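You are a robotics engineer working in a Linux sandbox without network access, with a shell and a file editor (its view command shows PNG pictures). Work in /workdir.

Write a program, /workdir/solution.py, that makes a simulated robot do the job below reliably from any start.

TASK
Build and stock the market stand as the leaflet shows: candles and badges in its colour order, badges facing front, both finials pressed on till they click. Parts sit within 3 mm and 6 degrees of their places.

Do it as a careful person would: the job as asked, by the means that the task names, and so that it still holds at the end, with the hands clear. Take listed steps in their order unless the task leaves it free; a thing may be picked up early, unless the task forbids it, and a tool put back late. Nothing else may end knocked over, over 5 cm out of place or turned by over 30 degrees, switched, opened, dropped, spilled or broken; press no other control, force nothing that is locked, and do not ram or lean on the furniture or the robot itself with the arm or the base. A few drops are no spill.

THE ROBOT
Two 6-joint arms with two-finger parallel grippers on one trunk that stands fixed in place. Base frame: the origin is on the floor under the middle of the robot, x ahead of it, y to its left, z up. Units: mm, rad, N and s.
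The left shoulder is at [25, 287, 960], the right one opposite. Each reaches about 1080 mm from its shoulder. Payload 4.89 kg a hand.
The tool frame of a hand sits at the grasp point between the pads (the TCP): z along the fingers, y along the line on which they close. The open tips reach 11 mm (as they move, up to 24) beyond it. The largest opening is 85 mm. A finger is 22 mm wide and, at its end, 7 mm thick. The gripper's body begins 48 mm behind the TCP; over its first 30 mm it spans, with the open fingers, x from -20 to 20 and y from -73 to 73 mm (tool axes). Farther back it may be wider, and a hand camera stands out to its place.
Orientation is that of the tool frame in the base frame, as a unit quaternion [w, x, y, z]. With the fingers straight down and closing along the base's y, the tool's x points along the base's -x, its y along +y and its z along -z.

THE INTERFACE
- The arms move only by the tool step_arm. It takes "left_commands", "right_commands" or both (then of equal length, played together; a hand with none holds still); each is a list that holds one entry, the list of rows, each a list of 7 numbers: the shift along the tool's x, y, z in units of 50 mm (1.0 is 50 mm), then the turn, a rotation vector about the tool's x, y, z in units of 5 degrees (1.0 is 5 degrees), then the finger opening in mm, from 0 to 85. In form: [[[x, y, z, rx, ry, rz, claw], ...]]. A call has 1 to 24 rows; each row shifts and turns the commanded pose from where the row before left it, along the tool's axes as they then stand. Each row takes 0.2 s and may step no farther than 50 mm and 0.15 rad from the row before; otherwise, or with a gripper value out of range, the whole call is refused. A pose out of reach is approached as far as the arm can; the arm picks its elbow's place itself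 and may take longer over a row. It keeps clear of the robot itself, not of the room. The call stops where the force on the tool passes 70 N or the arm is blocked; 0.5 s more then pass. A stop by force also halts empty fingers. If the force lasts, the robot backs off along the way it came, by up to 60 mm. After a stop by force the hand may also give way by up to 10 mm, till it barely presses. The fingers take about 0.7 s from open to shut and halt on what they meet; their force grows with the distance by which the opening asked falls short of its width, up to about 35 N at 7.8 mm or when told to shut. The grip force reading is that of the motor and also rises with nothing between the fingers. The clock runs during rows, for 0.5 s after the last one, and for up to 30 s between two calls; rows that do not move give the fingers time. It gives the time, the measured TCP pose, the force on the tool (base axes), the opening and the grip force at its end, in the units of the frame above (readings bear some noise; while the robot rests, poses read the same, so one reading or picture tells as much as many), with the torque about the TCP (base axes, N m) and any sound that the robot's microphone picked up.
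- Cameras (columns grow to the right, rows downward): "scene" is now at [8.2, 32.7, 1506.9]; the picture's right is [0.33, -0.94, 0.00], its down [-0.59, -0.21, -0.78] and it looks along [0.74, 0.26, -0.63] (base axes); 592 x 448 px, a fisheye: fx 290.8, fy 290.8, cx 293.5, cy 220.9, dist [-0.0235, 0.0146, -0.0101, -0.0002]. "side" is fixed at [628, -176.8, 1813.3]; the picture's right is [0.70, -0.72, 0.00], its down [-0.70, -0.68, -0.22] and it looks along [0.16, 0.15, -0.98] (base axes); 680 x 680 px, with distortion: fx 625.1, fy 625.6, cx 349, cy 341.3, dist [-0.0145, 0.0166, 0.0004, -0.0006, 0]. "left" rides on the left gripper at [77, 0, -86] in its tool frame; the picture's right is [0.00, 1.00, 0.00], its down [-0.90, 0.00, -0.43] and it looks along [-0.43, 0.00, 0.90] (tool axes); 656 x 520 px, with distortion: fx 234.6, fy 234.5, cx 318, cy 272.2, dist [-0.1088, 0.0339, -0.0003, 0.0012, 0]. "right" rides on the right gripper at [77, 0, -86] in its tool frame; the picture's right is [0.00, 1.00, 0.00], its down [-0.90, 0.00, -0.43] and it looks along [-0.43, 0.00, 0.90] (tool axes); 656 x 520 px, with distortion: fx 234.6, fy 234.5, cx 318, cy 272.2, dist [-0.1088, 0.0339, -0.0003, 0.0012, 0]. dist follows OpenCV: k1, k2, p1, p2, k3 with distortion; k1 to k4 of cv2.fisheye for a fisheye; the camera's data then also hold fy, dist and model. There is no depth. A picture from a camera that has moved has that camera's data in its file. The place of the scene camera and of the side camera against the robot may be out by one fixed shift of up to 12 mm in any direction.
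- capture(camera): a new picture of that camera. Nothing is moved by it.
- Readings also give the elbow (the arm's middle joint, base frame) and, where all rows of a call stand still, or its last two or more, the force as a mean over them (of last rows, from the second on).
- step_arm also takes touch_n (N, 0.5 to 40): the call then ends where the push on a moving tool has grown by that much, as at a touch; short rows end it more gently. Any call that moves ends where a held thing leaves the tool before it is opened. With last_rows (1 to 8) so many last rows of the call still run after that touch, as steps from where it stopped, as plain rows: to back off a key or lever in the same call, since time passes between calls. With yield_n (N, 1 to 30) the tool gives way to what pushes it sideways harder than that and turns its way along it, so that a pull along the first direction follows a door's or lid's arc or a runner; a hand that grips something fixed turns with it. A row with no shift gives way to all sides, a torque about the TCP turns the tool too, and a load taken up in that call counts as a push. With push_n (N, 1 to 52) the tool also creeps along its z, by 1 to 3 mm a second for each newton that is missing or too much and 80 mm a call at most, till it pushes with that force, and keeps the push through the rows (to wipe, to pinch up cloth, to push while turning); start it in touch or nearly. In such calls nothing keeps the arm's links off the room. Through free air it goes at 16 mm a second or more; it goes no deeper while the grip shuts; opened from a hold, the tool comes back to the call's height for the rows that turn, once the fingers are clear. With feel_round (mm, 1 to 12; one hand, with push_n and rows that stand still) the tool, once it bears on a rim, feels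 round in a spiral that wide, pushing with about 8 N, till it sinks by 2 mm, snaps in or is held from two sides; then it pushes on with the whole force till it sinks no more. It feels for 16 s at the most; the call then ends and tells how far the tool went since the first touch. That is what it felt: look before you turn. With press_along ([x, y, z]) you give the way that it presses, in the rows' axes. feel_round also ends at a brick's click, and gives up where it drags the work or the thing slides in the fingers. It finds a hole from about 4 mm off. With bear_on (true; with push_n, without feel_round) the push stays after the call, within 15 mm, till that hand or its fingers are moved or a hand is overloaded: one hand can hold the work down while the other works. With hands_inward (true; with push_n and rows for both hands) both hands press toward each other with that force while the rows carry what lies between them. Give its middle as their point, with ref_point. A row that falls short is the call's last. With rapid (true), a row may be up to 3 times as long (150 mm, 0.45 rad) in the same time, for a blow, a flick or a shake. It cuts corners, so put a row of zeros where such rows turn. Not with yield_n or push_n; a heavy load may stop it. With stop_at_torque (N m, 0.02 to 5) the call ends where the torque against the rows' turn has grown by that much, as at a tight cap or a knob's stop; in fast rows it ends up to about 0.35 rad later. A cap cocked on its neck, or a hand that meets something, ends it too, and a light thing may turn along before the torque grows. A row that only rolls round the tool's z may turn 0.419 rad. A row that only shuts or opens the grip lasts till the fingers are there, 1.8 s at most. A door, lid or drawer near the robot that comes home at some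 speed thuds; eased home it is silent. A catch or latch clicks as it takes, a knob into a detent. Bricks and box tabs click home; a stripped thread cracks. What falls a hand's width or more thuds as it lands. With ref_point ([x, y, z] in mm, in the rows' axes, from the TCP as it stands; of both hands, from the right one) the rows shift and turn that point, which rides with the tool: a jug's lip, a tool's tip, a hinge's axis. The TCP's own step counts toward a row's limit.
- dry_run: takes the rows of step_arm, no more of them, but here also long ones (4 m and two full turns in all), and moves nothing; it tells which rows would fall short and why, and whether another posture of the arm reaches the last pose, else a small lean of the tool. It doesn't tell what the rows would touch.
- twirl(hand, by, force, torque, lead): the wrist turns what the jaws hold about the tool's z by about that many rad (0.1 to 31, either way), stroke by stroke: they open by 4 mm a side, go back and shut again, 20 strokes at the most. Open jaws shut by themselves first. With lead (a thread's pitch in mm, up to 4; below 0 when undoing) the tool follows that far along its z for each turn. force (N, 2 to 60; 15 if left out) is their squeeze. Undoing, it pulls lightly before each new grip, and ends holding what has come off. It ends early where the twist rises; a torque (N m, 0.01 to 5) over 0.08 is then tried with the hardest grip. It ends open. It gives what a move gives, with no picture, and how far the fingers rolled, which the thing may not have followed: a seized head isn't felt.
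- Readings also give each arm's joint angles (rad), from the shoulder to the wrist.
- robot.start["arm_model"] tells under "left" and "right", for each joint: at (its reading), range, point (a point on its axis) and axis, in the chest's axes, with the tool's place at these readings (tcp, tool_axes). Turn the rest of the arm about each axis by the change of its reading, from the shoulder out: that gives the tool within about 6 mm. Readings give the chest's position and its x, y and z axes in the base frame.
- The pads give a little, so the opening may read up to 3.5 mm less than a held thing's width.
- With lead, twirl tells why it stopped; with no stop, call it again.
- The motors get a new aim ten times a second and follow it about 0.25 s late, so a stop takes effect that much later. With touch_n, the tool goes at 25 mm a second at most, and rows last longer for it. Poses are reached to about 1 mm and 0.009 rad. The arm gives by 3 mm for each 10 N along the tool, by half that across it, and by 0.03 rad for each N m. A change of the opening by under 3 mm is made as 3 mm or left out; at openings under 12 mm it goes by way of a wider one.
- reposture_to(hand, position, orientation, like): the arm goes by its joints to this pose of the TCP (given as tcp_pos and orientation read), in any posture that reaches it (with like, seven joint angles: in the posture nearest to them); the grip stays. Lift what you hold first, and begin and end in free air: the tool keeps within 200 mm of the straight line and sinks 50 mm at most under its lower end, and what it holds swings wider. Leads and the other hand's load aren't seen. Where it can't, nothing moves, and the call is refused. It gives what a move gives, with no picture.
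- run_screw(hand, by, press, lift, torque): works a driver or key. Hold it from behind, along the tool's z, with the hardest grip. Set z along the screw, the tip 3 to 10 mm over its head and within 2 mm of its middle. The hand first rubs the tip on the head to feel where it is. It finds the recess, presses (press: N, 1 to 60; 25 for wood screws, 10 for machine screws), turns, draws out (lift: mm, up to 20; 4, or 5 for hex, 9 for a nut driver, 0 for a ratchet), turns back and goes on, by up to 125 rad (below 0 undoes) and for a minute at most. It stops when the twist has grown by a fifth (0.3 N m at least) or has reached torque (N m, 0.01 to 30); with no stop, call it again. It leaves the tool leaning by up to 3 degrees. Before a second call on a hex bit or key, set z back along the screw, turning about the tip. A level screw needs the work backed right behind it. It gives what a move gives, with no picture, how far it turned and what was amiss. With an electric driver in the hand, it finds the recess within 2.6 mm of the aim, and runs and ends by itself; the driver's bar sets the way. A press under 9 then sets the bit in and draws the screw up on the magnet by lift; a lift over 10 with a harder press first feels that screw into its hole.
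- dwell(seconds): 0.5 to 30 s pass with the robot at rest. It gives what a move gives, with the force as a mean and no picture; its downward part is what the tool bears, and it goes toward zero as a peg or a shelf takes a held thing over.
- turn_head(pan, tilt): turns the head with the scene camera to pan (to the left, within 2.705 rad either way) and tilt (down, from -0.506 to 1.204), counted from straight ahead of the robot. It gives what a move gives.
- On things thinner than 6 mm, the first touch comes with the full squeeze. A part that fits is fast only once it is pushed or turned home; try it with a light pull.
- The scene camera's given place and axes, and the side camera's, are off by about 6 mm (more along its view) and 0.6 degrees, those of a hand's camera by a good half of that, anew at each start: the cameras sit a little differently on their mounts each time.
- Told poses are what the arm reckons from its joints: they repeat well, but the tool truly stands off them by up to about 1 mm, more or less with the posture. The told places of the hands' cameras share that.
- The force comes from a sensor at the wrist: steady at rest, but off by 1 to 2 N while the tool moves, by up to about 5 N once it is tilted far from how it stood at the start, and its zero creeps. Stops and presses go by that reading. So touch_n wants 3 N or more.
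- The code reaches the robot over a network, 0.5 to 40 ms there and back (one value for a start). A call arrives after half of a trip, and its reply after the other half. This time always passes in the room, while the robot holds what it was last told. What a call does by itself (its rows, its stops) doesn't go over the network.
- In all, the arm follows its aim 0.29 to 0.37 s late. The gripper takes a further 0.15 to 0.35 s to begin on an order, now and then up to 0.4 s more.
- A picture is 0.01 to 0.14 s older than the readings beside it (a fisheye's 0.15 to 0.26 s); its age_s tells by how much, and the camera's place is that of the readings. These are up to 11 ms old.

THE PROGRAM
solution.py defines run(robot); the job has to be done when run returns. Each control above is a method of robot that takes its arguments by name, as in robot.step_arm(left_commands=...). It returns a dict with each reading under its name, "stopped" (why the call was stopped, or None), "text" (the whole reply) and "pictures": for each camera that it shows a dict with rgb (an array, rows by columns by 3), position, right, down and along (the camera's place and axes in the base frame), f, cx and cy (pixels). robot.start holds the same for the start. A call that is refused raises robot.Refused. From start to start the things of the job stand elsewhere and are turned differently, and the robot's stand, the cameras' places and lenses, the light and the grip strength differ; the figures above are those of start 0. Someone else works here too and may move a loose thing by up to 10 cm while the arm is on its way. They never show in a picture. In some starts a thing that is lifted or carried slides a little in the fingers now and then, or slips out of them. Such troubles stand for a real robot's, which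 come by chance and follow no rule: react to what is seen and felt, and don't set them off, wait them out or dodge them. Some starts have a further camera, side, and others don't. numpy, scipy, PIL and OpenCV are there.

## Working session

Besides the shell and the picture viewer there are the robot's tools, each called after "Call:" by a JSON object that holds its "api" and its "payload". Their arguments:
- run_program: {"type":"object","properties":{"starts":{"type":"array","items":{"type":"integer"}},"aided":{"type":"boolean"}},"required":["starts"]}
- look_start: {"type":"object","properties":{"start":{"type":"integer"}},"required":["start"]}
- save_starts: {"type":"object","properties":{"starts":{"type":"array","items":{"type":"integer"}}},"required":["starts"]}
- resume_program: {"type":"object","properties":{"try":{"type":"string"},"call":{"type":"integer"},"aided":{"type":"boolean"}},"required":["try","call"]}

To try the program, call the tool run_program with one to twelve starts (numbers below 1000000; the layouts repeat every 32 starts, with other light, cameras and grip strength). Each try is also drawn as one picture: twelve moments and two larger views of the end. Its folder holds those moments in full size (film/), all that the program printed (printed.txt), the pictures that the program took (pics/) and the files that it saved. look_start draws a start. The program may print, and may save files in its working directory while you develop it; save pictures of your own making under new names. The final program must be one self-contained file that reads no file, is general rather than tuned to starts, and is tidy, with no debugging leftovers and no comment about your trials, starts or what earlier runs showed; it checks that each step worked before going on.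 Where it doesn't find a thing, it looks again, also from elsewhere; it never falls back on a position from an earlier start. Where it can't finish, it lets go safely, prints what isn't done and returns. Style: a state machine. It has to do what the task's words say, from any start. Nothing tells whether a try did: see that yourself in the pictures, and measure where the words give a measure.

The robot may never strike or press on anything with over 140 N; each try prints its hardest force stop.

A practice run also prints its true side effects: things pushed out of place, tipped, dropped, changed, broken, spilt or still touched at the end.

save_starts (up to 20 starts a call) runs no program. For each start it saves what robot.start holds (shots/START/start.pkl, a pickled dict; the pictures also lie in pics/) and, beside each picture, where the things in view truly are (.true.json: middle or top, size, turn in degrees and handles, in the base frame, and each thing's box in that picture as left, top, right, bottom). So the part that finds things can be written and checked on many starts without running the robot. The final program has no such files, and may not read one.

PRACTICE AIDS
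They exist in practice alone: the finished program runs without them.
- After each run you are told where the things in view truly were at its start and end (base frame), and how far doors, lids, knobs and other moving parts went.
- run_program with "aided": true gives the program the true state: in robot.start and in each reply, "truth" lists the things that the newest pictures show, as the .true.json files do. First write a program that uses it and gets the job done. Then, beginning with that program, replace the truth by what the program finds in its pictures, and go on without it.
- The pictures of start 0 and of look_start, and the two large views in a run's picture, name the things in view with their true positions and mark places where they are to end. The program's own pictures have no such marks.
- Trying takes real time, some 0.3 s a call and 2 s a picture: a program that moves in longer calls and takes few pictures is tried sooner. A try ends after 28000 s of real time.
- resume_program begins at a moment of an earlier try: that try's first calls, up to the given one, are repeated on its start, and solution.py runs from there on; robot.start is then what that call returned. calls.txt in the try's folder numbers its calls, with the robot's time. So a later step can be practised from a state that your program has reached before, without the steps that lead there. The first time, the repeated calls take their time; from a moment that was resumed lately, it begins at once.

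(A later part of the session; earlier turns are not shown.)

```bash
cd /workdir && sed -n 1,340p src/g_job.py
```

```text
# ---------------------------------------------------------------------------
# The job
# ---------------------------------------------------------------------------

BADGE_COLOURS = ("orange", "green", "blue", "purple")
CANDLE_COLOURS = ("red", "yellow", "green", "purple")
BADGE_SPOTS = [(-101 + 12 * i, 58.5 - i, 0) for i in ROW]       # on the leaflet, in the picture of the finished stand
CANDLE_SPOTS = [(103.6 + 26.9 * i, 31, 0) for i in ROW]         # and in the one from above

# Poses to look over the table from: position, yaw and tilt.
TOURS = {
    "right": [((860, -290, 1000), 0, 0), ((880, -240, 980), 0, 20), ((900, -20, 950), 0, 45),
              ((870, 10, 1000), 0, 20), ((790, 10, 1000), 0, 0)],
    "left": [((800, 320, 1000), 0, 0), ((900, 320, 980), 0, 10)],
}
DETOURS = [(0, 0, 0), (-20, 40, 20), (20, -40, 10), (-50, 0, 40)]       # shifts of the tours for further looks
LOOK_HEIGHT = 920.0

MAX_SLIDES, MAX_MISSES, MAX_MISHAPS = 7, 16, 5


class Step:
    """A place on the base or the tray, the part that belongs there, and the steps whose parts carry it."""

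    def __init__(self, kind, colour, root, place, supports=()):
        self.kind, self.colour, self.root, self.place, self.supports = kind, colour, root, place, supports
        self.ledges = (TRAY_TOP - place[2, 3],) if root.kind == "tray" else HANDLING[kind].ledges
        self.depth = self.ledges[0]
        self.part, self.proud, self.clicked, self.presses = None, False, False, 0

    def __str__(self):
        return f"{self.colour} {self.kind}"

    def carrier(self):
        if not self.supports:
            return self.root
        return self.supports[0].part if len(self.supports) == 1 else self.supports[0].part.parent

    def seat(self):
        """Where the part has to go, as its supports really stand."""
        if not self.supports:
            return self.root.world() @ self.place
        x, y, z = self.place[:3, 3]
        first, last = self.supports[0], self.supports[-1]
        xs = (x - 50, x + 50) if first is last else (first.place[0, 3], last.place[0, 3])
        left, right = [carry(support.part.world() @ inverse(support.place), (at, y, z + self.depth))
                       for support, at in zip((first, last), xs)]
        yaw = np.degrees(np.arctan2(*(right - left)[1::-1]))
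        return at_height(pose((left + right) / 2), TABLE_Z + z) @ turn(EZ, yaw)


def leaflet_steps(base, badges, candles):
    sides = [Step("side", "brown", base, shift(x, 0, 8) @ turn(EZ, 90)) for x in (-125, 125)]
    lower = Step("candle shelf", "pink", base, shift(0, -30, 56), sides)
    upper = Step("badge shelf", "teal", base, shift(0, 30, 92), sides)
    posts = [Step("post", "amber", base, shift(x, 30, 93), [upper]) for x in (-100, 100)]
    sign = Step("sign", "cream", base, shift(0, 30, 174), posts)
    return (sides + [lower, upper]
            + [Step("badge", colour, base, shift(44 * i, 30, 95), [upper]) for colour, i in zip(badges, ROW)]
            + [Step("candle", colour, base, shift(54 * i, -30, 20), [lower]) for colour, i in zip(candles, ROW)]
            + posts + [sign] + [Step("finial", "red", base, shift(x, 30, 211), [sign]) for x in (-100, 100)])


class Job:
    """The state machine. Each state is a method that returns the next one; a Trouble leads to recover."""

    def __init__(self, robot):
        self.refused = robot.Refused
        self.hands = [Hand(robot, "left"), Hand(robot, "right")]
        self.left, self.right = self.hands
        self.things, self.parts, self.steps, self.views = [], [], [], []
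        self.hand = self.base = self.tray = self.leaflet = self.tray_places = self.room_at = self.area = None
        self.step = self.plan = self.goal = self.lost = None
        self.slides, self.mishaps, self.misses = 0, 0, []

    def run(self):
        state = self.survey
        while state:
            try:
                log("state", state.__name__, quiet=True)  #dev
                state = state()
            except (Trouble, self.refused) as trouble:
                print(f"{self.step or 'at the start'}: {trouble}")
                log("TROUBLE", state.__name__, trouble)  #dev
                state = None if state == self.give_up else self.recover

    # ----- moving -----

    def use(self, hand):
        """Park the other arm, so that this one has the table to itself."""
        if hand is not self.hand:
            self.park(self.right if hand is self.left else self.left)
            self.hand = hand

    def park(self, hand):
        self.travel(hand, tool_pose((470, 460 * hand.sign, 1050)))

    def travel(self, hand, goal):
        for T in route(hand, goal, self.things):
            if (distance(T, hand.tool) > 1.5 or angle(T, hand.tool) > 1) and not hand.go(T, 32 if hand.load else 45):
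                raise Trouble(f"the {hand.name} arm was stopped: {hand.stopped}")
        if distance(goal, hand.tool) > 8:
            raise Trouble(f"the {hand.name} arm fell short")

    def withdraw(self):
        """Open the fingers and draw them off the part."""
        hand = self.hand
        hand.grip(self.plan.grip.opening)
        goal = hand.within_reach(pose(way_out(hand.tool) * (self.plan.clear + 10)) @ hand.tool)
        hand.glide((goal - hand.tool)[:3, 3], 15)

    def draw_out(self, height):
        """Raise the held part gently out of what it sits in. Where that comes along, set it back: False."""
        hand, start = self.hand, self.hand.tool
        pressed = hand.force[2] - hand.free_force[2]
        if pressed > 3:
            hand.rise(pressed / STIFFNESS)
        for aside in (1, -2, 2, -1):
            free = hand.rise(start[2, 3] + height - hand.tool[2, 3], 3.5, touch_n=4.5)
            log("draw", round(hand.tool[2, 3] - start[2, 3], 1), hand.force - hand.free_force, quiet=free)  #dev
            if hand.force[2] < hand.free_force[2] - 4.5:
                break
            if free:
                return True
            hand.glide(0.7 * aside * hand.tool[:3, 1])
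        hand.glide((start - hand.tool)[:3, 3], 3.0, touch_n=10)
        return False

    # ----- looking -----

    def look_from(self, hand, T):
        """A view from the pose T, or from as little over it as is safe."""
        self.use(hand)
        obstacles = obstacles_of([thing for thing in self.things if thing is not hand.load])
        tools = [hand.within_reach(shift(z=z) @ T) for z in range(0, 200, 15)]
        self.travel(hand, next((T for T in tools if is_clear(hand, T, obstacles)), tools[-1]))
        return hand.look()

    def tour(self, hand):
        detour = pose(DETOURS[self.mishaps % len(DETOURS)])
        return [self.look_from(hand, detour @ tool_pose(*stop)) for stop in TOURS[hand.name]]

    def circle(self, hand, thing, yaws, height):
        """Views of a thing, from this height or as little more as is safe, with the hand turned by each of the yaws."""
        views, sample = [], next(view for view in self.views if view.hand is hand)
        obstacles = obstacles_of([other for other in self.things if other is not hand.load])
        for yaw in yaws:
            for z in np.arange(height, 1130, 30):
                over = at_height(pose(thing.middle()), z) @ turn(EZ, yaw)
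                tools = [hand.within_reach(over @ tool_pose((x, y, 0), 0, tilt))
                         for x in (-40, 0, 40) for y in (-50, 0, 50) for tilt in (0, 20)]
                tools = [T for T in tools if hand.strain(T) < np.inf and is_clear(hand, T, obstacles)]
                if tools:
                    views.append(self.look_from(hand, max(tools, key=lambda T: sample.moved_to(T).coverage(thing))))
                    break
        return views

    def step_aside(self):
        """A view from beside where the hand is, which shows the face of what it has just let go."""
        hand, obstacles = self.hand, obstacles_of(self.things)
        tools = [hand.within_reach(shift(z=z) @ hand.tool @ shift(y=y)) for z in (0, 20, 40, 80) for y in (-50, 50)]
        return self.look_from(hand, next((T for T in tools if is_clear(hand, T, obstacles)), hand.tool))

    def find(self, kind, colour, views, z, yaws, spread, play=SETTLED):
        (score, T), = ColourMap(views).places(SHAPES[kind].marks, shift(z=z), yaws, 1)
        thing = Thing(kind, colour, T, play)
        fit(views, {thing: spread}, self.things, (12, 8, 4, 2))
        log("find", kind, round(score, 2), thing.pose[:3, 3], round(yaw_of(thing.pose), 1), round(lean_of(thing.pose), 1), round(agreement(views, [thing], self.things), 2))  #dev
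        if score < 0.4:
            raise Trouble(f"the {kind} is not to be seen")
        self.things.append(thing)
        return thing

    def find_again(self, root):
        """Look at the base or the tray from above, and find it also where it has been moved."""
        before = root.pose  #dev
        views = self.circle(self.hand, root, (0,), 980 + 25 * (self.mishaps % 3))
        if track(views, root, self.things) < 0.8:
            views += self.circle(self.hand, root, (-45, 45), 1020)
            seek_moved(views, root, self.things)
            if track(views, root, self.things) < 0.5:
                raise Trouble(f"the {root.kind} is not to be seen")
        log("again", root.kind, root.pose[:3, 3], round(yaw_of(root.pose), 1), tw(before, root.pose), len(views), round(agreement(views, [root], self.things), 2))  #dev

    def fill_tray(self, views):
        def add(kind, colour, T):
            part = Thing(kind, colour, T)
            part.seat(self.tray.pose @ T, self.tray)
            self.tray_places[part] = T
            self.parts.append(part)
            self.things.append(part)
            return part

        for x in (35, 90):
            add("side", "brown", shift(x, 70, 4) @ turn(EZ, 90))
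        for x in (-90, -30):
            add("post", "amber", shift(x, 115, 5))
        for kind, y, colours in (("badge", -120, BADGE_COLOURS), ("candle", -55, CANDLE_COLOURS)):
            row = [add(kind, None, shift(58 * i, y, 4)) for i in ROW]
            table = [[presence(views, Thing(kind, colour, part.world()), []) for colour in colours] for part in row]
            order, lead = best_order(np.array([table]), colours)
            log(kind, order, round(lead, 2))  #dev
            if lead < 0.1:
                raise Trouble(f"the {kind}s in the tray cannot be told apart")
            for part, colour in zip(row, order):
                part.colour = colour
        on_tray = ColourMap(views, self.things, around(self.tray.pose[:2, 3], 130))
        for score, T in on_tray.places(SHAPES["finial"].marks, shift(z=TABLE_Z + TRAY_TOP), [0], 2):
            log("finial", round(score, 2), (inverse(self.tray.pose) @ T)[:3, 3])  #dev
            finial = add("finial", "red", inverse(self.tray.pose) @ T)
            finial.home, finial.play = None, UPRIGHT
            del self.tray_places[finial]
            fit(views, {finial: finial.play}, self.things, (8, 4, 2))

    def spot(self):
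        """Look at the part that is to be taken, and bring its pose up to date."""
        part, view = self.plan.part, self.hand.look()
        before = part.world()  #dev
        agreed = track([view], part.lineage()[-1], self.things)
        log("spot", tw(before, part.world()), round(agreed, 2), edge_count([view], [part], self.things), round(presence([view], part, self.things), 2), quiet=agreed > 0.7 and distance(before, part.world()) < 2.5)  #dev
        if agreed < 0.5 or is_missing([view], part, self.things):
            raise Trouble(f"the {part.kind} is not where it was")
        self.hand.trust(view)

    def sight(self):
        """Look at the held part and at its seat, and bring both up to date."""
        hand, root, view = self.hand, self.step.root, self.hand.look()
        before = hand.load.pose, root.pose  #dev
        track_load(view, hand.load, self.things)
        agreed = track([view], root, self.things)
        log("sight part", tw(before[0], hand.load.pose), edge_count([view], [hand.load], self.things), "root", tw(before[1], root.pose)[[0, 1, 5]], round(agreed, 2))  #dev
        if agreed < 0.5:
            raise Trouble(f"the {root.kind} is not where it was")
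        hand.trust(view)
        return view

    # ----- states: getting ready -----

    def survey(self):
        """Find the base, the tray and the leaflet, and learn how the right hand's camera sits."""
        self.things, self.parts, self.tray_places = [], [], {}
        for hand in self.hands:
            hand.claw, hand.mount = 20.0, hand.told_mount
        self.views = views = self.tour(self.right)
        self.base = self.find("base", "wood", views, TABLE_Z, FULL_TURN, ON_TABLE)
        self.tray = self.find("tray", "wood", views, TABLE_Z, FULL_TURN, ON_TABLE)
        self.leaflet = self.find("leaflet", "cream", views[1:3], TABLE_Z, np.arange(-150, -30, 3.0), LEANING)
        views += self.circle(self.right, self.base, (-60, 75), 950)
        self.calibrate([self.base, self.tray])
        self.fill_tray(views)
        return self.survey_rack

    def calibrate(self, things):
        fit(self.views, dict.fromkeys(things, ON_TABLE), self.things, (10, 6, 3, 2, 2), calibrate=True)
        counts = [edge_count([view], [thing], self.things) for view in self.views for thing in things]
        log("calibrate", self.base.pose[:3, 3], round(yaw_of(self.base.pose), 2), [round(a / b, 2) for a, b in counts if b > 200])  #dev
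        if any(found < 0.35 * in_sight for found, in_sight in counts if in_sight > 200):
            raise Trouble("the pictures do not agree with each other")

    def survey_rack(self):
        """Learn how the left hand's camera sits, and find the shelves and the sign."""
        views = self.tour(self.left)
        self.views = self.views + views
        views += self.circle(self.left, self.base, (0, -75, 60), 950)
        self.views += views[len(TOURS["left"]):]
        self.calibrate([self.base])
        for kind, colour in (("candle shelf", "pink"), ("badge shelf", "teal"), ("sign", "cream")):
            self.parts.append(self.find(kind, colour, views, RACK_Z, HALF_TURN, ON_RACK, LOOSE))
        colours = ColourMap(self.views, self.things)
        self.room_at, self.area = colours.room_around(self.base), colours.table_area()
        log("area", np.array(self.area).ravel())  #dev
        return self.read_leaflet

    def read_leaflet(self):
        (badges, sure_a), (candles, sure_b) = [
            max((read_row(view, self.leaflet, spots, colours) for view in self.views), key=lambda found: found[1])
            for spots, colours in ((BADGE_SPOTS, BADGE_COLOURS), (CANDLE_SPOTS, CANDLE_COLOURS))]
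        log("leads", round(sure_a, 2), round(sure_b, 2), badges, candles)  #dev
        if min(sure_a, sure_b) < 0.1:
            raise Trouble("the colours on the leaflet are not clear")
        print(f"The leaflet shows the badges {', '.join(badges)} and the candles {', '.join(candles)}.")
        self.steps, self.mishaps = leaflet_steps(self.base, badges, candles), 0
        return self.make_room

    def parts_for(self, step):
        return [part for part in self.parts
                if (part.kind, part.colour) == (step.kind, step.colour) and self.base not in part.lineage()]

    def make_room(self):
        """Draw the bare base to where the arms reach all its places, if they do so badly where it lies."""
        demands = [(self.parts_for(step)[0], step.place) for step in self.steps
                   if step.kind in ("side", "badge", "finial") and abs(step.place[0, 3]) > 50]
        found = self.slides < MAX_SLIDES and plan_slide(self.base, demands, self.hands, self.things, self.room_at)
        if not found:
            return self.choose
        self.plan, self.goal = found
        log("slide to", self.goal[:3, 3], round(yaw_of(self.goal)), self.plan.hand.name, round(self.plan.cost, 1))  #dev
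        return self.approach

    def slide(self):
        hand, base = self.hand, self.base
        grip = inverse(base.pose) @ hand.tool
        hand.follow([T @ grip for T in slide_path(base.pose, self.goal)[1:]], touch_n=25)
        log("slid", hand.stopped, hand.force, hand.opening, twist_between(self.goal @ grip, hand.tool)[:3])  #dev
        drawn = hand.tool @ inverse(grip)
        base.pose = shift(*drawn[:2, 3], TABLE_Z) @ turn(EZ, yaw_of(drawn))
        self.slides += 1
        self.withdraw()
        self.find_again(base)
        return self.make_room

    # ----- states: taking a part -----

    def choose(self):
        """Plan the next step. A fallen part may have to go by way of the tray, or be laid down afresh."""
        self.step = step = next((step for step in self.steps if not step.part), None)
        self.plan = self.goal = None
        if not step:
            return self.inspect
        parts = self.parts_for(step)
        plans = [plan_move(part, part.world(), step.seat(), self.hands, self.things) for part in parts]
        self.plan = min(filter(None, plans), key=lambda plan: plan.cost, default=None)
        for part in parts:
            if not self.plan and not part.parent and part in self.tray_places:
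                self.step = Step(part.kind, part.colour, self.tray, self.tray_places[part])
                self.plan = plan_move(part, part.world(), self.step.seat(), self.hands, self.things)
            if not self.plan and not part.parent:
                self.step = step
                found = plan_turn_over(part, step.seat(), self.hands, self.things, self.room_at)
                self.plan, self.goal = found or (None, None)
        if not self.plan:
            raise Trouble("no grip reaches both the part and its place")
        log("==", str(self.step), self.plan.hand.name, tool_angles(self.plan.grip.pose).round(), round(self.plan.cost, 1), self.step.root.kind if self.goal is None else self.goal[:3, 3])  #dev
        return self.approach

    def grip_pose(self, short=0.0):
        """The tool's pose for the grip, or that far short of it. A part in a seat is taken as the seat has it."""
        part = self.plan.part
        T = (part.world() if part.home is None else part.parent.world() @ part.home) @ self.plan.pick_turn
        return pose(way_out(T @ self.plan.grip.pose) * short) @ T @ self.plan.grip.pose
```

```bash
cd /workdir && sed -n 341,700p src/g_job.py; cat dev/tail.py; cat dev/lg.sh
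```

```text
    def approach(self):
        hand, over = self.plan.hand, self.grip_pose(self.plan.clear)
        self.use(hand)
        hand.claw = self.plan.grip.opening
        self.travel(hand, hand.within_reach(at_height(over, max(LOOK_HEIGHT, over[2, 3]))))
        self.spot()
        return self.descend

    def descend(self):
        hand = self.hand
        if not (hand.go(self.grip_pose(self.plan.clear), 25) and hand.go(self.grip_pose(6), touch_n=6)):
            raise Trouble("the fingers met something")
        self.spot()
        hand.free_force = hand.force
        hand.go(self.grip_pose(3), touch_n=4)
        hand.glide((self.grip_pose() - hand.tool)[:3, 3], 2.0, touch_n=4)
        log("at grip", twist_between(self.grip_pose(), hand.tool)[:3], hand.stopped, hand.force, quiet=not hand.stopped)  #dev
        return self.grasp

    def grasp(self):
        hand, plan = self.hand, self.plan
        held, before = inverse(hand.tool) @ plan.part.world() @ plan.pick_turn, hand.force
        hand.grip(0.0)
        log("grasp", hand.opening, hand.force - before, twist_between(inverse(plan.grip.pose), held)[:3])  #dev
        if not -4 < hand.opening - plan.grip.width < 2:
            raise Trouble("the fingers did not close on the part")
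        if plan.part is self.base:
            return self.slide
        hand.take(plan.part, plan.grip.squared(held))
        return self.lift

    def lift(self):
        if not self.draw_out(18):
            self.hand.let_go()
            raise Trouble("the part does not come free")
        return self.bring if self.goal is None else self.set_down

    # ----- states: seating it -----

    def seated_tool(self, height):
        """The tool's pose with the held part this high over its seat."""
        return shift(z=height) @ self.step.seat() @ self.plan.seat_turn @ inverse(self.plan.part.pose)

    def seat_axes(self):
        return self.step.seat() @ self.plan.seat_turn

    def offset(self):
        """The held part's position from its seat, in the axes that it will have there."""
        return (inverse(self.seat_axes()) @ self.plan.part.world())[:3, 3]

    def bring(self):
        """Carry the part over all that stands on the base, and see that the base is still there."""
        hand, step = self.hand, self.step
        low = step.depth + SAG
        high = top_of([thing for thing in self.things if step.root in thing.lineage()]) + SAG - step.seat()[2, 3]
        for height in (high, low) if high > low + 12 else (low,):
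            self.travel(hand, hand.within_reach(self.seated_tool(height)))
            self.sight()
        self.misses = []
        return self.gauge

    def hover(self, aside, height):
        """Shift the held part to this place over its seat."""
        for _ in range(2):
            miss = (self.seat_axes() @ pose((*aside, height)) - self.plan.part.world())[:3, 3]
            if np.hypot(*miss[:2]) > 0.45 or abs(miss[2]) > 1.5:
                self.hand.glide(miss)

    def sink(self, force, floors, beyond=4.5):
        """Lower the held part till it bears with the force, or is held up when a little beyond one of the floors."""
        hand = self.hand
        for floor in floors:
            now = self.offset()[2]
            heights = np.arange(floor - beyond, now - 0.5, 1.5)
            heights = np.r_[heights[heights < floor + 6], heights[heights >= floor + 6][::2]][::-1]
            if len(heights):
                hand.follow([shift(z=height - now) @ hand.tool for height in heights], touch_n=force)
                log("sink", force, self.offset(), "TOUCH" if hand.stopped else "", hand.force - hand.free_force, quiet=not hand.bears())  #dev
                if hand.bears():
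                    break
        return self.offset()[2]

    def rest_on_rim(self):
        """Take the held part to be level and at the height of the rim of its seat."""
        part, tool = self.plan.part, self.hand.tool
        swing = np.cross(part.pose[:3, 2], tool[2, :3])[1]
        part.pose = pose(PAD_MIDDLE) @ pose(axes=spin(swing * EY)) @ pose(-PAD_MIDDLE) @ part.pose
        part.home = part.pose = inverse(tool) @ shift(z=self.step.depth - self.offset()[2]) @ part.world()

    def gauge(self):
        """Rest the part on the rim of its seat. That levels it and tells its height, so a look shows the rest."""
        hand, part, step = self.hand, self.plan.part, self.step
        beside = HANDLING[part.kind].beside
        aside = pose(self.seat_axes()[:3, :2] @ (beside or (0, 0)))
        height = max(self.offset()[2], step.depth + 4) if beside else step.depth + 8
        while hand.strain(aside @ self.seated_tool(height)) == np.inf and height > step.depth + 8:
            height -= 4
        if not hand.go(aside @ self.seated_tool(height), touch_n=8):
            raise Trouble("the part met something")
        hand.free_force = hand.force
        if not beside or self.sink(8, (step.depth,), 8.0) < step.depth - 6:
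            self.sight()
            return self.insert
        before = part.pose  #dev
        self.rest_on_rim()
        view = self.sight()
        self.rest_on_rim()
        fit([view], {part: part.play * (1, 1, 0.05, 1, 0.1, 1)}, self.things, (6, 3, 2))
        part.home = part.pose
        log("gauge", tw(before, part.pose), "off", tw(self.seat_axes(), part.world()), edge_count([view], [part], self.things))  #dev
        return self.insert

    def insert(self):
        """Lower the part into its seat; where it lands on a ledge, hop round till it goes on.

        A part that spans two supports and lands on one dips onto the other, which then goes along with the hops.
        """
        hand, step, hop = self.hand, self.step, self.step.depth + 2.5
        hand.sounds = ""
        hand.rise(hop + 0.5 - self.offset()[2])
        if angle(hand.tool, self.seated_tool(0)) > 0.4:
            hand.go(pose(self.seat_axes()[:3, :2] @ likeliest_spot(self.misses)) @ self.seated_tool(hop + 0.5))
        dip = 5.0 if len(step.supports) > 1 else 1.5
        for _ in range(8 if len(step.supports) > 1 else 4):
            self.hover(likeliest_spot(self.misses), hop)
            height = self.sink(9, (*step.ledges, 0))
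            if height < (6.5 if step.kind == "finial" else 2.2):
                return self.settle
            self.misses.append(self.offset()[:2])
            ledge = min(step.ledges, key=lambda level: abs(level - height))
            if not ledge - dip < height < ledge + 1.5:
                break
            hop = min(ledge + 2.5, height + 4)
        if len(self.misses) >= MAX_MISSES or not self.draw_out(max(step.depth - height, 0) + 4 + 2 * dip):
            raise Trouble("the part does not go in")
        return self.gauge

    def settle(self):
        """Push a finial on as far as the fingers' hold allows."""
        if self.step.kind == "finial" and "snap" not in self.hand.sounds:
            self.sink(16, (0,))
        self.step.clicked = "snap" in self.hand.sounds
        return self.release

    def release(self):
        part, step = self.plan.part, self.step
        step.proud = self.offset()[2] > 2.2
        self.hand.let_go()
        part.seat(step.seat(), step.carrier())
        step.part, step.presses = part, 0
        self.withdraw()
        return self.verify

    def lose(self, step, why):
        """Take it that a step's part is no longer in its seat."""
        self.lost, step.part = step.part, None
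        self.lost.lay(self.lost.world())
        raise Trouble(why)

    def verify(self):
        """See that the part sits in its place; press it down where that is in doubt or where it has to click."""
        step, part, view = self.step, self.step.part, self.step_aside()
        if track([view], step.root, self.things) < 0.5:
            raise Trouble(f"the {step.root.kind} is not where it was")
        log("verify", tw(step.seat(), part.world()), edge_count([view], [part], self.things), round(presence([view], part, self.things, -1), 2))  #dev
        if is_missing([view], part, self.things):
            self.lose(step, "the part did not stay in its seat")
        doubtful = step.proud or agreement([view], [part], self.things) < 0.5
        if step.presses < (2 if step.kind == "finial" and not step.clicked else 1 if doubtful else 0):
            return self.press_down
        if step.root is self.base:
            self.mishaps = 0
        return self.choose

    def press_down(self):
        """Press on top of the part with the shut fingers, which also tells how high it stands."""
        step = self.step
        step.presses += 1
        step.part.seat(step.seat(), step.carrier())
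        hand, T = plan_press(step.part, self.hands, self.things)
        self.use(hand)
        hand.claw, hand.sounds = 0.0, ""
        self.travel(hand, hand.within_reach(shift(z=step.depth + 8) @ T))
        view = hand.look()
        track([view], step.root, self.things)
        hand.trust(view)
        T = plan_press(step.part, [hand], self.things)[1]
        if hand.go(shift(z=5) @ T, 3.0, touch_n=4):
            hand.rise(-10, 1.5, touch_n=4)
        log("on top", hand.name, tool_angles(T), (hand.tool - T)[:3, 3], hand.force)  #dev
        for force in (28, 40, 52) if step.kind == "finial" else (10,):
            if "snap" not in hand.sounds and hand.tool[2, 3] > T[2, 3] - 4:
                hand.press(force)
                log("press", force, (hand.tool - T)[:3, 3], hand.force)  #dev
        height = hand.tool[2, 3] - T[2, 3]
        hand.rise(30, 10)
        hand.grip(30.0)
        step.clicked |= "snap" in hand.sounds
        if abs(height) > 3.5 and not step.clicked:
            self.lose(step, "the part does not sit right")
        step.proud = False
        return self.verify

    # ----- states: putting things right, and ending -----

    def recover(self):
        """Draw the hand clear, look where things are now, and go on from there."""
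        hand, plan, step = self.hand, self.plan, self.step
        self.mishaps += 1
        if self.mishaps > MAX_MISHAPS:
            return self.give_up
        if not self.steps:
            return self.survey
        if hand.load and self.goal is not None:
            return self.set_down
        if hand.load:
            sunk = step.depth + 9 - self.offset()[2]
            if sunk > 2 and np.hypot(*self.offset()[:2]) < 10 and not self.draw_out(sunk):
                return self.release
            self.find_again(step.root)
            return self.replan
        if plan and hand is plan.hand and distance(hand.tool, self.grip_pose()) < plan.clear:
            self.withdraw()
        if plan and plan.part is not self.base and not step.part:
            self.lost = plan.part
        self.find_again(self.base)
        if self.lost:
            return self.search
        if step and step.part:
            return self.verify
        return self.choose if self.steps[0].part else self.make_room

    def replan(self):
        """Go on with the held part, or put it back into the tray if its seat has got out of reach."""
        hand, part = self.hand, self.plan.part
        handling, obstacles = HANDLING[part.kind], obstacles_of([thing for thing in self.things if thing is not part])
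        tools, strains = handling.strains(hand, self.step.seat(), inverse(part.pose))
        cost, i = roomiest(hand, tools, strains, self.plan.grip.width + 4, obstacles)
        if cost < np.inf:
            self.plan.seat_turn = handling.turns[i]
            return self.bring
        if self.step.root is self.base and part in self.tray_places:
            self.step = Step(part.kind, part.colour, self.tray, self.tray_places[part])
            return self.replan
        raise Trouble("the seat is out of reach")

    def set_down(self):
        """Lay the held part on the table at the goal."""
        hand = self.hand
        T = self.goal @ self.plan.seat_turn @ inverse(hand.load.pose)
        self.travel(hand, hand.within_reach(shift(z=SAG) @ T))
        if hand.go(shift(z=4) @ T, 3.5, touch_n=5):
            hand.rise(-8, 1.5, touch_n=5)
        self.lost = hand.load
        hand.let_go()
        self.withdraw()
        return self.search

    def views_round(self, part, height):
        hand = self.left if part.middle()[1] > 60 else self.right
        hand.claw = 20.0
        return self.circle(hand, part, (0, -65, 65), height)

    def search(self):
        """Look for a part that is not where it was taken to be: round its old place, then all over the table."""
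        part, step, self.plan, self.goal = self.lost, self.step, None, None
        if distance(part.world(), self.tray.pose) < 260:
            self.use(self.right)
            self.find_again(self.tray)
        views = self.views_round(part, 960)
        track(views, part, self.things)
        log("search", part.middle(), round(presence(views, part, self.things), 2), edge_count(views, [part], self.things))  #dev
        if presence(views, part, self.things) < 0.7 or agreement(views, [part], self.things) < 0.7:
            if not seek_part(views, part, self.things, self.area):
                views = self.tour(self.left) + self.tour(self.right)
                if not seek_part(views, part, self.things, self.area):
                    raise Trouble("the part is not to be seen")
            if not seek_part(views + self.views_round(part, 880), part, self.things, around(part.middle(), 60)):
                raise Trouble("the part is not where it seemed to be")
            log("found", part.middle(), part.world()[:3, 2], part.world()[:3, 1])  #dev
        self.lost = None
        if part in self.tray_places and is_at(part, self.tray.pose @ self.tray_places[part]):
            part.seat(self.tray.pose @ self.tray_places[part], self.tray)
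        elif is_at(part, step.seat()):
            part.seat(step.seat(), step.carrier())
            step.part, step.proud, step.presses = part, True, 0
            return self.verify
        return self.choose if self.steps[0].part or not part.parent else self.make_room

    def inspect(self):
        """Look the finished stand over; a part that is no longer in its place is fetched again."""
        views = self.circle(self.hand, self.base, (0, -60, 60), 1000)
        if track(views, self.base, self.things) < 0.5:
            raise Trouble("the stand is not where it was")
        log("inspect", [(round(float(presence(views, s.part, self.things)), 1), round(agreement(views, [s.part], self.things), 1)) for s in self.steps])  #dev
        for self.step in self.steps:
            if is_missing(views, self.step.part, self.things):
                self.lose(self.step, "the part is no longer in its seat")
        self.step = None
        return self.finish

    def finish(self):
        for hand in self.hands:
            self.park(hand)
        loose = [str(step) for step in self.steps if step.kind == "finial" and not step.clicked]
        print(f"Not done: no click was heard from {len(loose)} finial(s)." if loose else "The stand is built and stocked.")

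    def give_up(self):
        """Say what is left, lay down what is held, and draw the arms back."""
        print("Not done:", ", ".join(str(step) for step in self.steps if not step.part) or "the last check")
        part = self.hand and self.hand.load
        if part:
            stance, self.plan.seat_turn = pose(axes=part.world()[:3, :3]), np.eye(4)
            rests = resting_poses(part, [stance], part.middle(), self.things, self.room_at)
            self.goal = next((T for T in rests if self.hand.strain(T @ inverse(part.pose)) < np.inf), None)
            if self.goal is not None:
                self.set_down()
        for hand in self.hands:
            self.park(hand)


def run(robot):
    Job(robot).run()


# ---- dev harness ----
import pickle, os, time, traceback, glob
np.set_printoptions(suppress=True, precision=1, linewidth=250)
LOG = []
CLOCK = {'calls': 0, 't': 0.0, 'pics': 0}
def log(*a, quiet=False):
    LOG.append(f"[{CLOCK['calls']} {CLOCK['t']:.0f}s p{CLOCK['pics']}] " + ' '.join(str(x) for x in a).replace('np.float64', ''))
    if OFFLINE: print(LOG[-1]) if not quiet or OFFLINE > 1 else None
    else:
        with open('log.txt', 'a') as f: f.write(('. ' if quiet else '') + LOG[-1] + '\n')
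def tw(A, B):
    t = twist_between(A, B); return np.r_[t[:3], np.degrees(t[3:])]
def extra(text):
    return ' | '.join(l for l in text.split('\n') if not l.startswith(('t:', 'left_', 'right_', 'chest', 'head', 'left joints allow', 'right joints allow')) and 'as much as was asked' not in l and 'stops so far' not in l)
def keep(view, free, things): pass
OFFLINE = 0
class Recorder:
    def __init__(s, robot, past=None, upto=0):
        s.robot, s.past, s.upto, s.i = robot, past, upto, 0
        s.Refused = getattr(robot, 'Refused', RuntimeError)
        s.start = past[0] if past else robot.start
        s.file, s.part = open('record.pkl', 'wb') if robot else None, 0
        s.dump(s.start)
    def dump(s, x):
        if s.file:
            if s.file.tell() > 35e6: s.part += 1; s.file = open(f'record{s.part}.pkl', 'wb')
            pickle.dump(pack(x), s.file); s.file.flush()
    def __getattr__(s, name):
        def call(**k):
            replay = s.past and s.i + 1 < len(s.past) and (CLOCK['calls'] < s.upto or not s.robot)
            if replay:
                s.i += 1; r = s.past[s.i]
                if r['call'] != name: raise SystemError(f"replay wants {name}, has {r['call']} at {CLOCK}")
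                r = unpack(r)
            elif not s.robot: raise SystemError('end of record')
            else:
                r = dict(getattr(s.robot, name)(**k)); r['call'] = name; r['args'] = k
            s.dump(r)
            CLOCK['pics'] += name == 'capture'; CLOCK['calls'] += 1
            CLOCK['t'] = r.get('t', CLOCK['t'])
            if name != 'capture' and extra(r['text']): log('>', extra(r['text']))
            return r
        return call
def pack(r):
    r = dict(r); r['pictures'] = {k: dict(p, rgb=p['rgb'] if isinstance(p['rgb'], bytes) else cv2.imencode('.png', np.asarray(p['rgb']), [16, 1])[1].tobytes()) for k, p in r.get('pictures', {}).items()}
    return r
def unpack(r):
    r = dict(r); r['pictures'] = {k: dict(p, rgb=cv2.imdecode(np.frombuffer(p['rgb'], np.uint8), 1)) for k, p in r.get('pictures', {}).items()}
    return r
def load_record(name):
    out = []
    for path in sorted(glob.glob(f'/workdir/runs/{name}/record*.pkl')):
      with open(path, 'rb') as f:
        try:
            while True: out.append(pickle.load(f))
        except EOFError: pass
    out[0] = unpack(out[0])
    return out
RESUME = None
DROPS = None
class DropJob(Job):
    def __init__(s, robot):
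        Job.__init__(s, robot)
        s.chance = np.random.default_rng(int(np.asarray(robot.start['pictures']['left']['rgb'], np.int64).sum()))
        s.drops = [int(s.chance.choice(d)) for d in DROPS[0]]; log('DROPS', s.drops)
    def bring(s):
        i = s.steps.index(s.step) if s.step in s.steps else -1
        if i in s.drops:
            s.drops.remove(i); hand = s.hand; h = s.chance.uniform(15, 90)
            up, over, _ = route(hand, hand.within_reach(s.seated_tool(s.step.depth + SAG)), s.things)
            hand.rise(h)
            if s.chance.random() < 0.25: hand.go(up); L = hand.line(up, over); hand.follow(L[:1 + int(s.chance.random() * len(L))])
            log('DROP', str(s.step), round(h), hand.load.middle()); hand.grip(s.plan.grip.width + 12); hand.let_go(); hand.send(np.zeros((5, 6)))
            raise Trouble('dev drop')
        return Job.bring(s)
    def choose(s):
        if sum(1 for t in s.steps if t.part) >= DROPS[1]: return s.finish
        return Job.choose(s)
def run(robot):
    t0 = time.time()
    r = Recorder(robot, load_record(RESUME[0]), RESUME[1]) if RESUME else Recorder(robot)
    try: (DropJob if DROPS else Job)(r).run()
    except Exception: log(traceback.format_exc()); print(traceback.format_exc()[-400:])
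    print(CLOCK, round(time.time() - t0), round(time.process_time()))
#!/bin/bash
# lg.sh RUN FROM TO : compact log by call number
awk -v a=${2:-0} -v b=${3:-99999} '/^\[/{n=substr($1,2)+0} !/^\. /{ if(n>=a&&n<=b) print}' /workdir/runs/$1/log.txt | sed 's/ p[0-9]*\]/]/; s/  */ /g; s/\[ /[/g; s/ \]/]/g; s/-0\. /0 /g; s/\. / /g; s/\.\]/]/g; s/-0\]/0]/g; s/; the commanded pose.*//' | cut -c1-190
```

```bash
cd /workdir && grep -n "== blue badge" runs/013_start138/log.txt; bash dev/lg.sh 013_start138 0 330 | tail -n 95
```

```text
163:[215 283s p41] == blue badge right [0. 8. 0.] 0.7 base
[71 108s] gauge [-0.1 -0.1 0.6 0.1 -0.2 -0.1] off [-0.3 5.9 12 0.3 -0.1 0.1] (68, 70)
[75 114s] sink 9 [0.2 0 -0.3] TOUCH [-0.5 0 0.5]
[79 118s] verify [0 0.1 0.1 -0.2 0.2 -0.1] (93, 118) 1.0
[79 118s] == brown side right [0 24 0] 1.0 base
[88 129s] grasp 9.2 [-0.5 -0.1 0] [-0.1 -0.6 0.2]
[93 137s] sight part [0.4 -0.5 -1.6 -0.2 0.3 -0.6] (76, 79) root [-0.1 0.6 0] 0.93
[95 138s] sight part [-0.1 -0.1 -0.1 -0.1 0.1 0] (78, 80) root [-0.1 -0.1 0.1] 0.96
[97 144s] sink 8 [-0.3 6 10.9] TOUCH [-1.1 -0.8 0.9]
[98 144s] sight part [-0.5 -0.2 -0.5 0.1 0.3 -0.2] (77, 80) root [-0.1 -0.1 0] 0.91
[98 144s] gauge [-0.2 -0.2 1.3 0.1 -0.4 -0.2] off [-0.5 5.4 12 -0.3 0 -0.2] (78, 80)
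[102 148s] sink 9 [-0.6 -0.8 9.8] [-1.8 1.6 5.1]
[106 153s] sink 8 [-0.3 5.3 11.9] TOUCH [-0.1 -0.2 1.7]
[107 153s] sight part [-0.2 0 -0.2 0 0.3 -0.1] (75, 79) root [-0.1 0 0] 0.91
[107 153s] gauge [-0.2 0 0.2 0 0.1 0] off [-0.2 5 12 0.3 0 -0.3] (73, 79)
[111 157s] sink 9 [-0.1 -0.4 10.4] [-0.8 -1.1 5]
[115 162s] sink 8 [0.1 5.4 12] TOUCH [0 -0.3 1.8]
[116 162s] sight part [0.1 -0.1 -0.5 -0.1 0.2 -0.1] (78, 79) root [0.3 0 0] 0.91
[116 162s] gauge [-0.1 0 -0.1 0 0.1 0] off [0 5.4 12 -0.3 0 0.2] (76, 79)
[121 167s] sink 9 [0 0.9 11.9] [-1.8 -0.5 7.6]
[124 171s] sink 9 [1.8 0.4 11.8] TOUCH [0 0.2 1.4]
[127 174s] sink 9 [0.6 0.5 11.4] [-1.5 -0.6 7.7]
[130 177s] sink 9 [-0.9 0.1 10.8] [0.9 2.4 5.6]
[134 182s] sink 8 [0.1 6.3 12] TOUCH [0.3 0.2 1.2]
[135 182s] sight part [0.4 0 -0.1 0 -0.7 0] (79, 80) root [-0.2 -0.1 0] 0.93
[135 182s] gauge [-0.1 0 -0.1 0 0.1 0] off [0.4 6 12 0.1 0 -0.1] (75, 79)
[139 186s] sink 9 [0.2 -0.6 10.2] [-1.2 -0.1 3.5]
[143 192s] sink 8 [-0.1 5.4 11.7] TOUCH [0.7 -0.2 1]
[144 192s] sight part [-0.1 0 -0.4 0 0.2 0] (75, 79) root [-0.2 0.2 0] 0.92
[144 192s] gauge [-0.1 0 0.4 0 0.1 0] off [0.1 5.2 12 0.2 0 0.6] (75, 79)
[149 197s] sink 9 [0.2 -1 10.7] [-1.9 -2.7 6.1]
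[152 200s] sink 9 [2.6 -0.8 11.6] [-0.8 -0.9 6.8]
[156 205s] sink 9 [0.6 -0.8 0.1] [-1.2 -0.5 8.4]
[160 209s] verify [-0.1 0.4 0 -0.1 0 0.1] (77, 98) 1.0
[160 209s] == pink candle shelf left [0 8 0] 0.1 base
[171 226s] grasp 54.0 [-0.4 -0.3 0.4] [0.8 0.3 0.7]
[175 233s] sight part [-0.4 1 0.2 0.2 0 0] (136, 147) root [0.5 -0.2 -0.1] 0.93
[177 234s] sight part [0 0 0 0 0 0] (134, 147) root [-0.3 0.2 0] 0.97
[179 239s] sink 8 [4.9 -0.3 16.1] TOUCH [-0.2 0 2.4]
[180 239s] sight part [-0.1 0 0.2 0 -0.3 0] (138, 147) root [0 0 0.1] 0.97
[180 239s] gauge [0.4 0 -0.3 -0.1 0.1 0] off [5.3 -0.4 16.1 0 -0.2 0] (132, 147)
[184 245s] sink 9 [0 0.1 0] TOUCH [-0.4 1.4 3.3]
[188 249s] verify [0.1 -0.4 0 -0.2 -0.2 0] (180, 193) 0.91
[188 249s] == teal badge shelf left [0 8 0] 0.0 base
[198 261s] grasp 54.0 [-0.6 -0.1 -0.8] [-0.6 -0.3 0.6]
[203 267s] sight part [0.3 1 -1 0.1 0.1 0] (174, 181) root [0.5 0 -0.1] 0.97
[205 272s] sink 8 [5.8 -0.4 16.1] TOUCH [0.2 0.5 2.1]
[206 272s] sight part [-0.1 0 0.3 0 -0.2 0] (169, 180) root [-0.4 -0.1 0.2] 0.97
[206 272s] gauge [-0.2 0 0.2 0.1 0 0] off [6.2 -0.1 16 -0.1 -0.2 -0.1] (167, 180)
[211 279s] sink 9 [0.5 0 -0.1] [-1.3 0.7 8.4]
[215 283s] verify [0.3 -0.4 0 -0.2 -0.2 0] (197, 211) 0.99
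[215 283s] == blue badge right [0 8 0] 0.7 base
[227 302s] grasp 5.6 [1.2 0.2 -0.1] [-0.5 0.2 0.8]
[231 309s] sight part [-2 -0.3 -1.1 0.4 0.5 -0.2] (61, 65) root [-0.6 -0.9 -0.1] 0.91
[233 313s] sink 8 [0.9 3.4 16] TOUCH [-0.3 0.5 1.4]
[234 313s] sight part [-0.6 0 -0.1 0.1 -0.2 -0.1] (57, 68) root [0 -0.4 -0.1] 0.94
[234 313s] gauge [-1.5 0 -7 0.1 0.3 -0.2] off [-1 3.1 9 0 0 -0.2] (56, 67)
[237 316s] sink 9 [0.6 0.3 8.7] [-1.2 -0.3 7]
[240 319s] sink 9 [-0.3 -0.2 8.7] [-1 -0.4 7.2]
[243 322s] sink 9 [-1.1 1.1 8.9] [-0.8 -0.2 7.5]
[246 325s] sink 9 [1.5 -0.4 9] [-1.4 2.1 5.8]
[250 330s] sink 8 [-0.5 4.1 9.2] TOUCH [-0.2 0 0.7]
[251 330s] sight part [-0.5 -0.1 -0.1 0 -0.3 -0.1] (51, 66) root [0.1 -0.1 0] 0.94
[251 330s] gauge [-1.3 -0.2 -0.1 -0.1 0.1 -0.1] off [-1.5 3.3 9 0 0 0.2] (51, 66)
[255 334s] sink 9 [-0.7 -0.7 8.9] [-1 -0.5 8]
[258 337s] sink 9 [0.5 -0.7 8.8] [-1.2 -0.2 8]
[261 340s] sink 9 [-0.2 1.3 9] [-0.8 -1.3 7.7]
[264 343s] sink 9 [-1.3 -0.9 8.8] [-0.7 -0.3 7.9]
[268 348s] sink 8 [0.1 3.3 9.1] TOUCH [-0.1 0.1 1.6]
[269 348s] sight part [-0.3 -0.1 -0.5 -0.1 -0.9 0] (45, 65) root [-0.2 0.2 0.1] 0.94
[269 348s] gauge [-1.8 -0.2 0.3 -0.1 -0.1 0.1] off [-1.5 2.9 9 -0.2 0 -0.4] (44, 63)
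[273 352s] sink 9 [-1.5 0.2 9] [-0.2 -0.7 8]
[276 355s] sink 9 [1.4 1.2 8.9] [-0.9 -0.8 7.3]
[279 358s] sink 9 [0 0 8.5] [-1.2 -1.3 7.2]
[282 361s] sink 9 [-0.5 0.5 8.5] [-1 -1.4 7.3]
[286 366s] sink 8 [0.5 3.5 8.7] TOUCH [0.4 0.5 1.5]
[287 366s] sight part [-0.8 -0.3 0.1 -0.4 -0.1 0] (35, 50) root [0.1 0.5 0] 0.93
[287 366s] gauge [-0.9 -0.4 0 -0.5 0 0] off [-0.3 2 9 -0.6 0 0.2] (36, 46)
[291 371s] sink 9 [1.7 0.9 9.2] TOUCH [0.2 0 0.7]
[294 374s] sink 9 [1 -0.9 8.7] [-0.8 -0.6 7.6]
[297 377s] sink 9 [-1.4 -1.7 9] [-0.6 -0.4 7.9]
[300 381s] sink 9 [0.1 -1.5 8.9] TOUCH [0.3 0.2 1.1]
[300 381s] TROUBLE insert the part does not go in
[304 384s] again base [747.1 6.7 740] -1.0 [0.3 -0.4 0 0 0 0] 1 0.39
[307 387s] sight part [0 0.3 0.1 0.3 0.2 0] (46, 57) root [0 0.1 0.1] 0.92
[309 392s] sink 8 [0.3 3.4 9.2] TOUCH [-0.4 0.4 1.3]
[310 392s] sight part [0 0 0.3 0 -0.1 0] (40, 57) root [-0.5 -0.4 -0.1] 0.92
[310 392s] gauge [0.2 0 -0.3 0 -0.1 0] off [0.7 3.1 9 -0.1 0 0.2] (41, 58)
[313 395s] sink 9 [0 -0.1 8.4] [-0.7 -0.6 7.4]
[316 398s] sink 9 [-0.3 0.3 8.5] [-0.7 -0.6 7.6]
[319 401s] sink 9 [1.7 0.1 8.5] [-0.8 -0.5 7.3]
[322 404s] sink 9 [-1.8 -0.2 8.4] [-0.4 -0.1 5.4]
[326 409s] sink 8 [0.9 3.7 8.9] TOUCH [0.2 0.1 1.4]
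[327 409s] sight part [0 0 0.2 0 -0.1 0] (39, 56) root [0.2 0.4 0.1] 0.93
[327 409s] gauge [0.1 0.1 0.1 0 0 0] off [0.9 3.1 9 -0.1 0 -0.4] (39, 56)
[330 413s] sink 9 [1.2 -0.4 8.6] [-0.9 -0.4 8.1]
```

View /workdir/runs/013_start138/film.png

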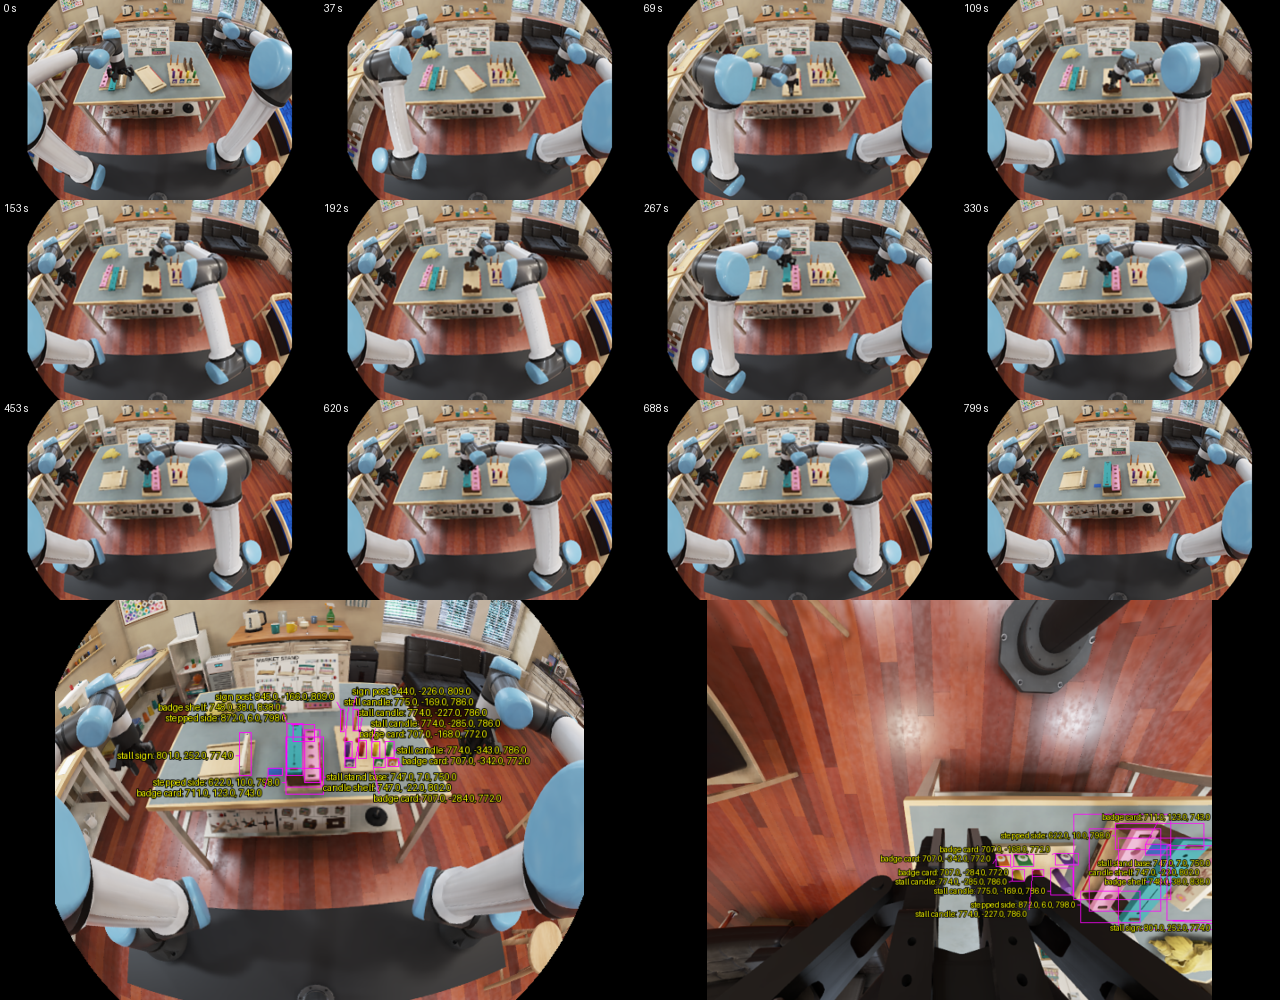

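```bash
cd /workdir && cat dev/replay.py; cat dev/pic.py; ls dev; ls runs/013_start138 | head -20
```

```text
# replay RUN with its own solution up to a call; hand over the state as objects of the current source
exec(open('/workdir/dev/lib.py').read()); exec(open('/workdir/dev/tail.py').read()); OFFLINE=1
def replay(run,upto,stop_in=None):
    """state when old code first calls stop_in (global function name) at or after call upto; returns job,args"""
    key=f'/tmp/rp_{run}_{upto}_{stop_in}.pkl'
    if not os.path.exists(key):
        G={'__name__':'sol'}; exec(compile(open(f'/workdir/runs/{run}/solution.py').read(),'sol','exec'),G)
        G['OFFLINE']=1; G['log']=lambda *a,**k:None; G['print']=lambda *a,**k:None
        V=G['View']; init=V.__init__
        def vinit(s,*a): init(s,*a); s.call=G['CLOCK']['calls']
        V.__init__=vinit
        job=G['DropJob' if G.get('DROPS') else 'Job'](G['Recorder'](None,G['load_record'](run))); f=G[stop_in]; got=[]
        def spy(views,*a,**k):
            if G['CLOCK']['calls']>=upto: got.append((views,a)); raise SystemError('here')
            return f(views,*a,**k)
        G[stop_in]=spy
        try: job.run()
        except SystemError as e: pass
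        views,a=got[0]; T=job.things
        pickle.dump(dict(things=[(t.kind,t.colour,t.pose,T.index(t.parent) if t.parent else None,t.holder.name if t.holder else None,t.pivot,t.play,t.home) for t in T],
            part=T.index(a[0]) if a and a[0] in T else None,views=[(v.call,v.hand.name,v.opening,v.wobble) for v in views],
            hands={h.name:(h.mount,h.gain,h.tool) for h in job.hands}),open(key,'wb'))
    c=pickle.load(open(key,'rb')); rec=load_record(run)
    hands={n:Hand(R0(rec[0]),n) for n in('left','right')}
    for n,(m,g,t) in c['hands'].items(): h=hands[n]; h.mount,h.gain,h.tool=m,g,t
    things=[Thing(k,col,T) for k,col,T,*_ in c['things']]
    for t,(_,_,_,p,h,pv,pl,hm) in zip(things,c['things']): t.parent=None if p is None else things[p]; t.holder=hands.get(h); t.pivot,t.play,t.home=pv,pl,hm
    views=[]
    for call,n,op,w in c['views']:
        v=View(hands[n],unpack(rec[call])['pictures'][n],op); v.wobble=w; views.append(v)
    return hands,things,views,None if c['part'] is None else things[c['part']]
# pic.py RUN:CALL ... : raw pictures in a grid
import sys,pickle,glob,cv2,numpy as np
def rec(name):
    out=[]
    for path in sorted(glob.glob(f'/workdir/runs/{name}/record*.pkl')):
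        with open(path,'rb') as f:
            try:
                while True: out.append(pickle.load(f))
            except EOFError: pass
    return out
ims=[];C={}
for a in sys.argv[1:]:
    r,c=a.split(':'); R=C.setdefault(r,None) or rec(r); C[r]=R; c=int(c)
    while not R[c].get('pictures') or R[c].get('call')!='capture': c-=1
    p=list(R[c]['pictures'].values())[0]; im=cv2.imdecode(np.frombuffer(p['rgb'],np.uint8),1)[:,:,::-1].copy()
    cv2.putText(im,f'{r}:{c}',(5,18),0,.6,(0,0,255),2); ims.append(im)
n=2 if len(ims)<=4 else 3
while len(ims)%n: ims.append(ims[0]*0)
cv2.imwrite('/workdir/v/a.png',np.vstack([np.hstack(ims[i:i+n]) for i in range(0,len(ims),n)]))
a_geom.py
b_shapes.py
c_fit.py
calls.py
cases.py
col.py
leaf0.py
lg.sh
lib.py
m2.py
meas.py
mont.py
pic.py
rect.py
replay.py
sheet2.py
stat.py
t_all.py
t_find.py
t_free.py
t_lay.py
t_leaf.py
t_mask.py
t_plan.py
t_prof.py
t_read.py
t_sign.py
t_slide.py
t_tray.py
tail.py
x1.py
x2.py
x3.py
x4.py
xlib.py
calls.txt
film
film.png
log.txt
pics
printed.txt
record.pkl
record1.pkl
solution.py
```

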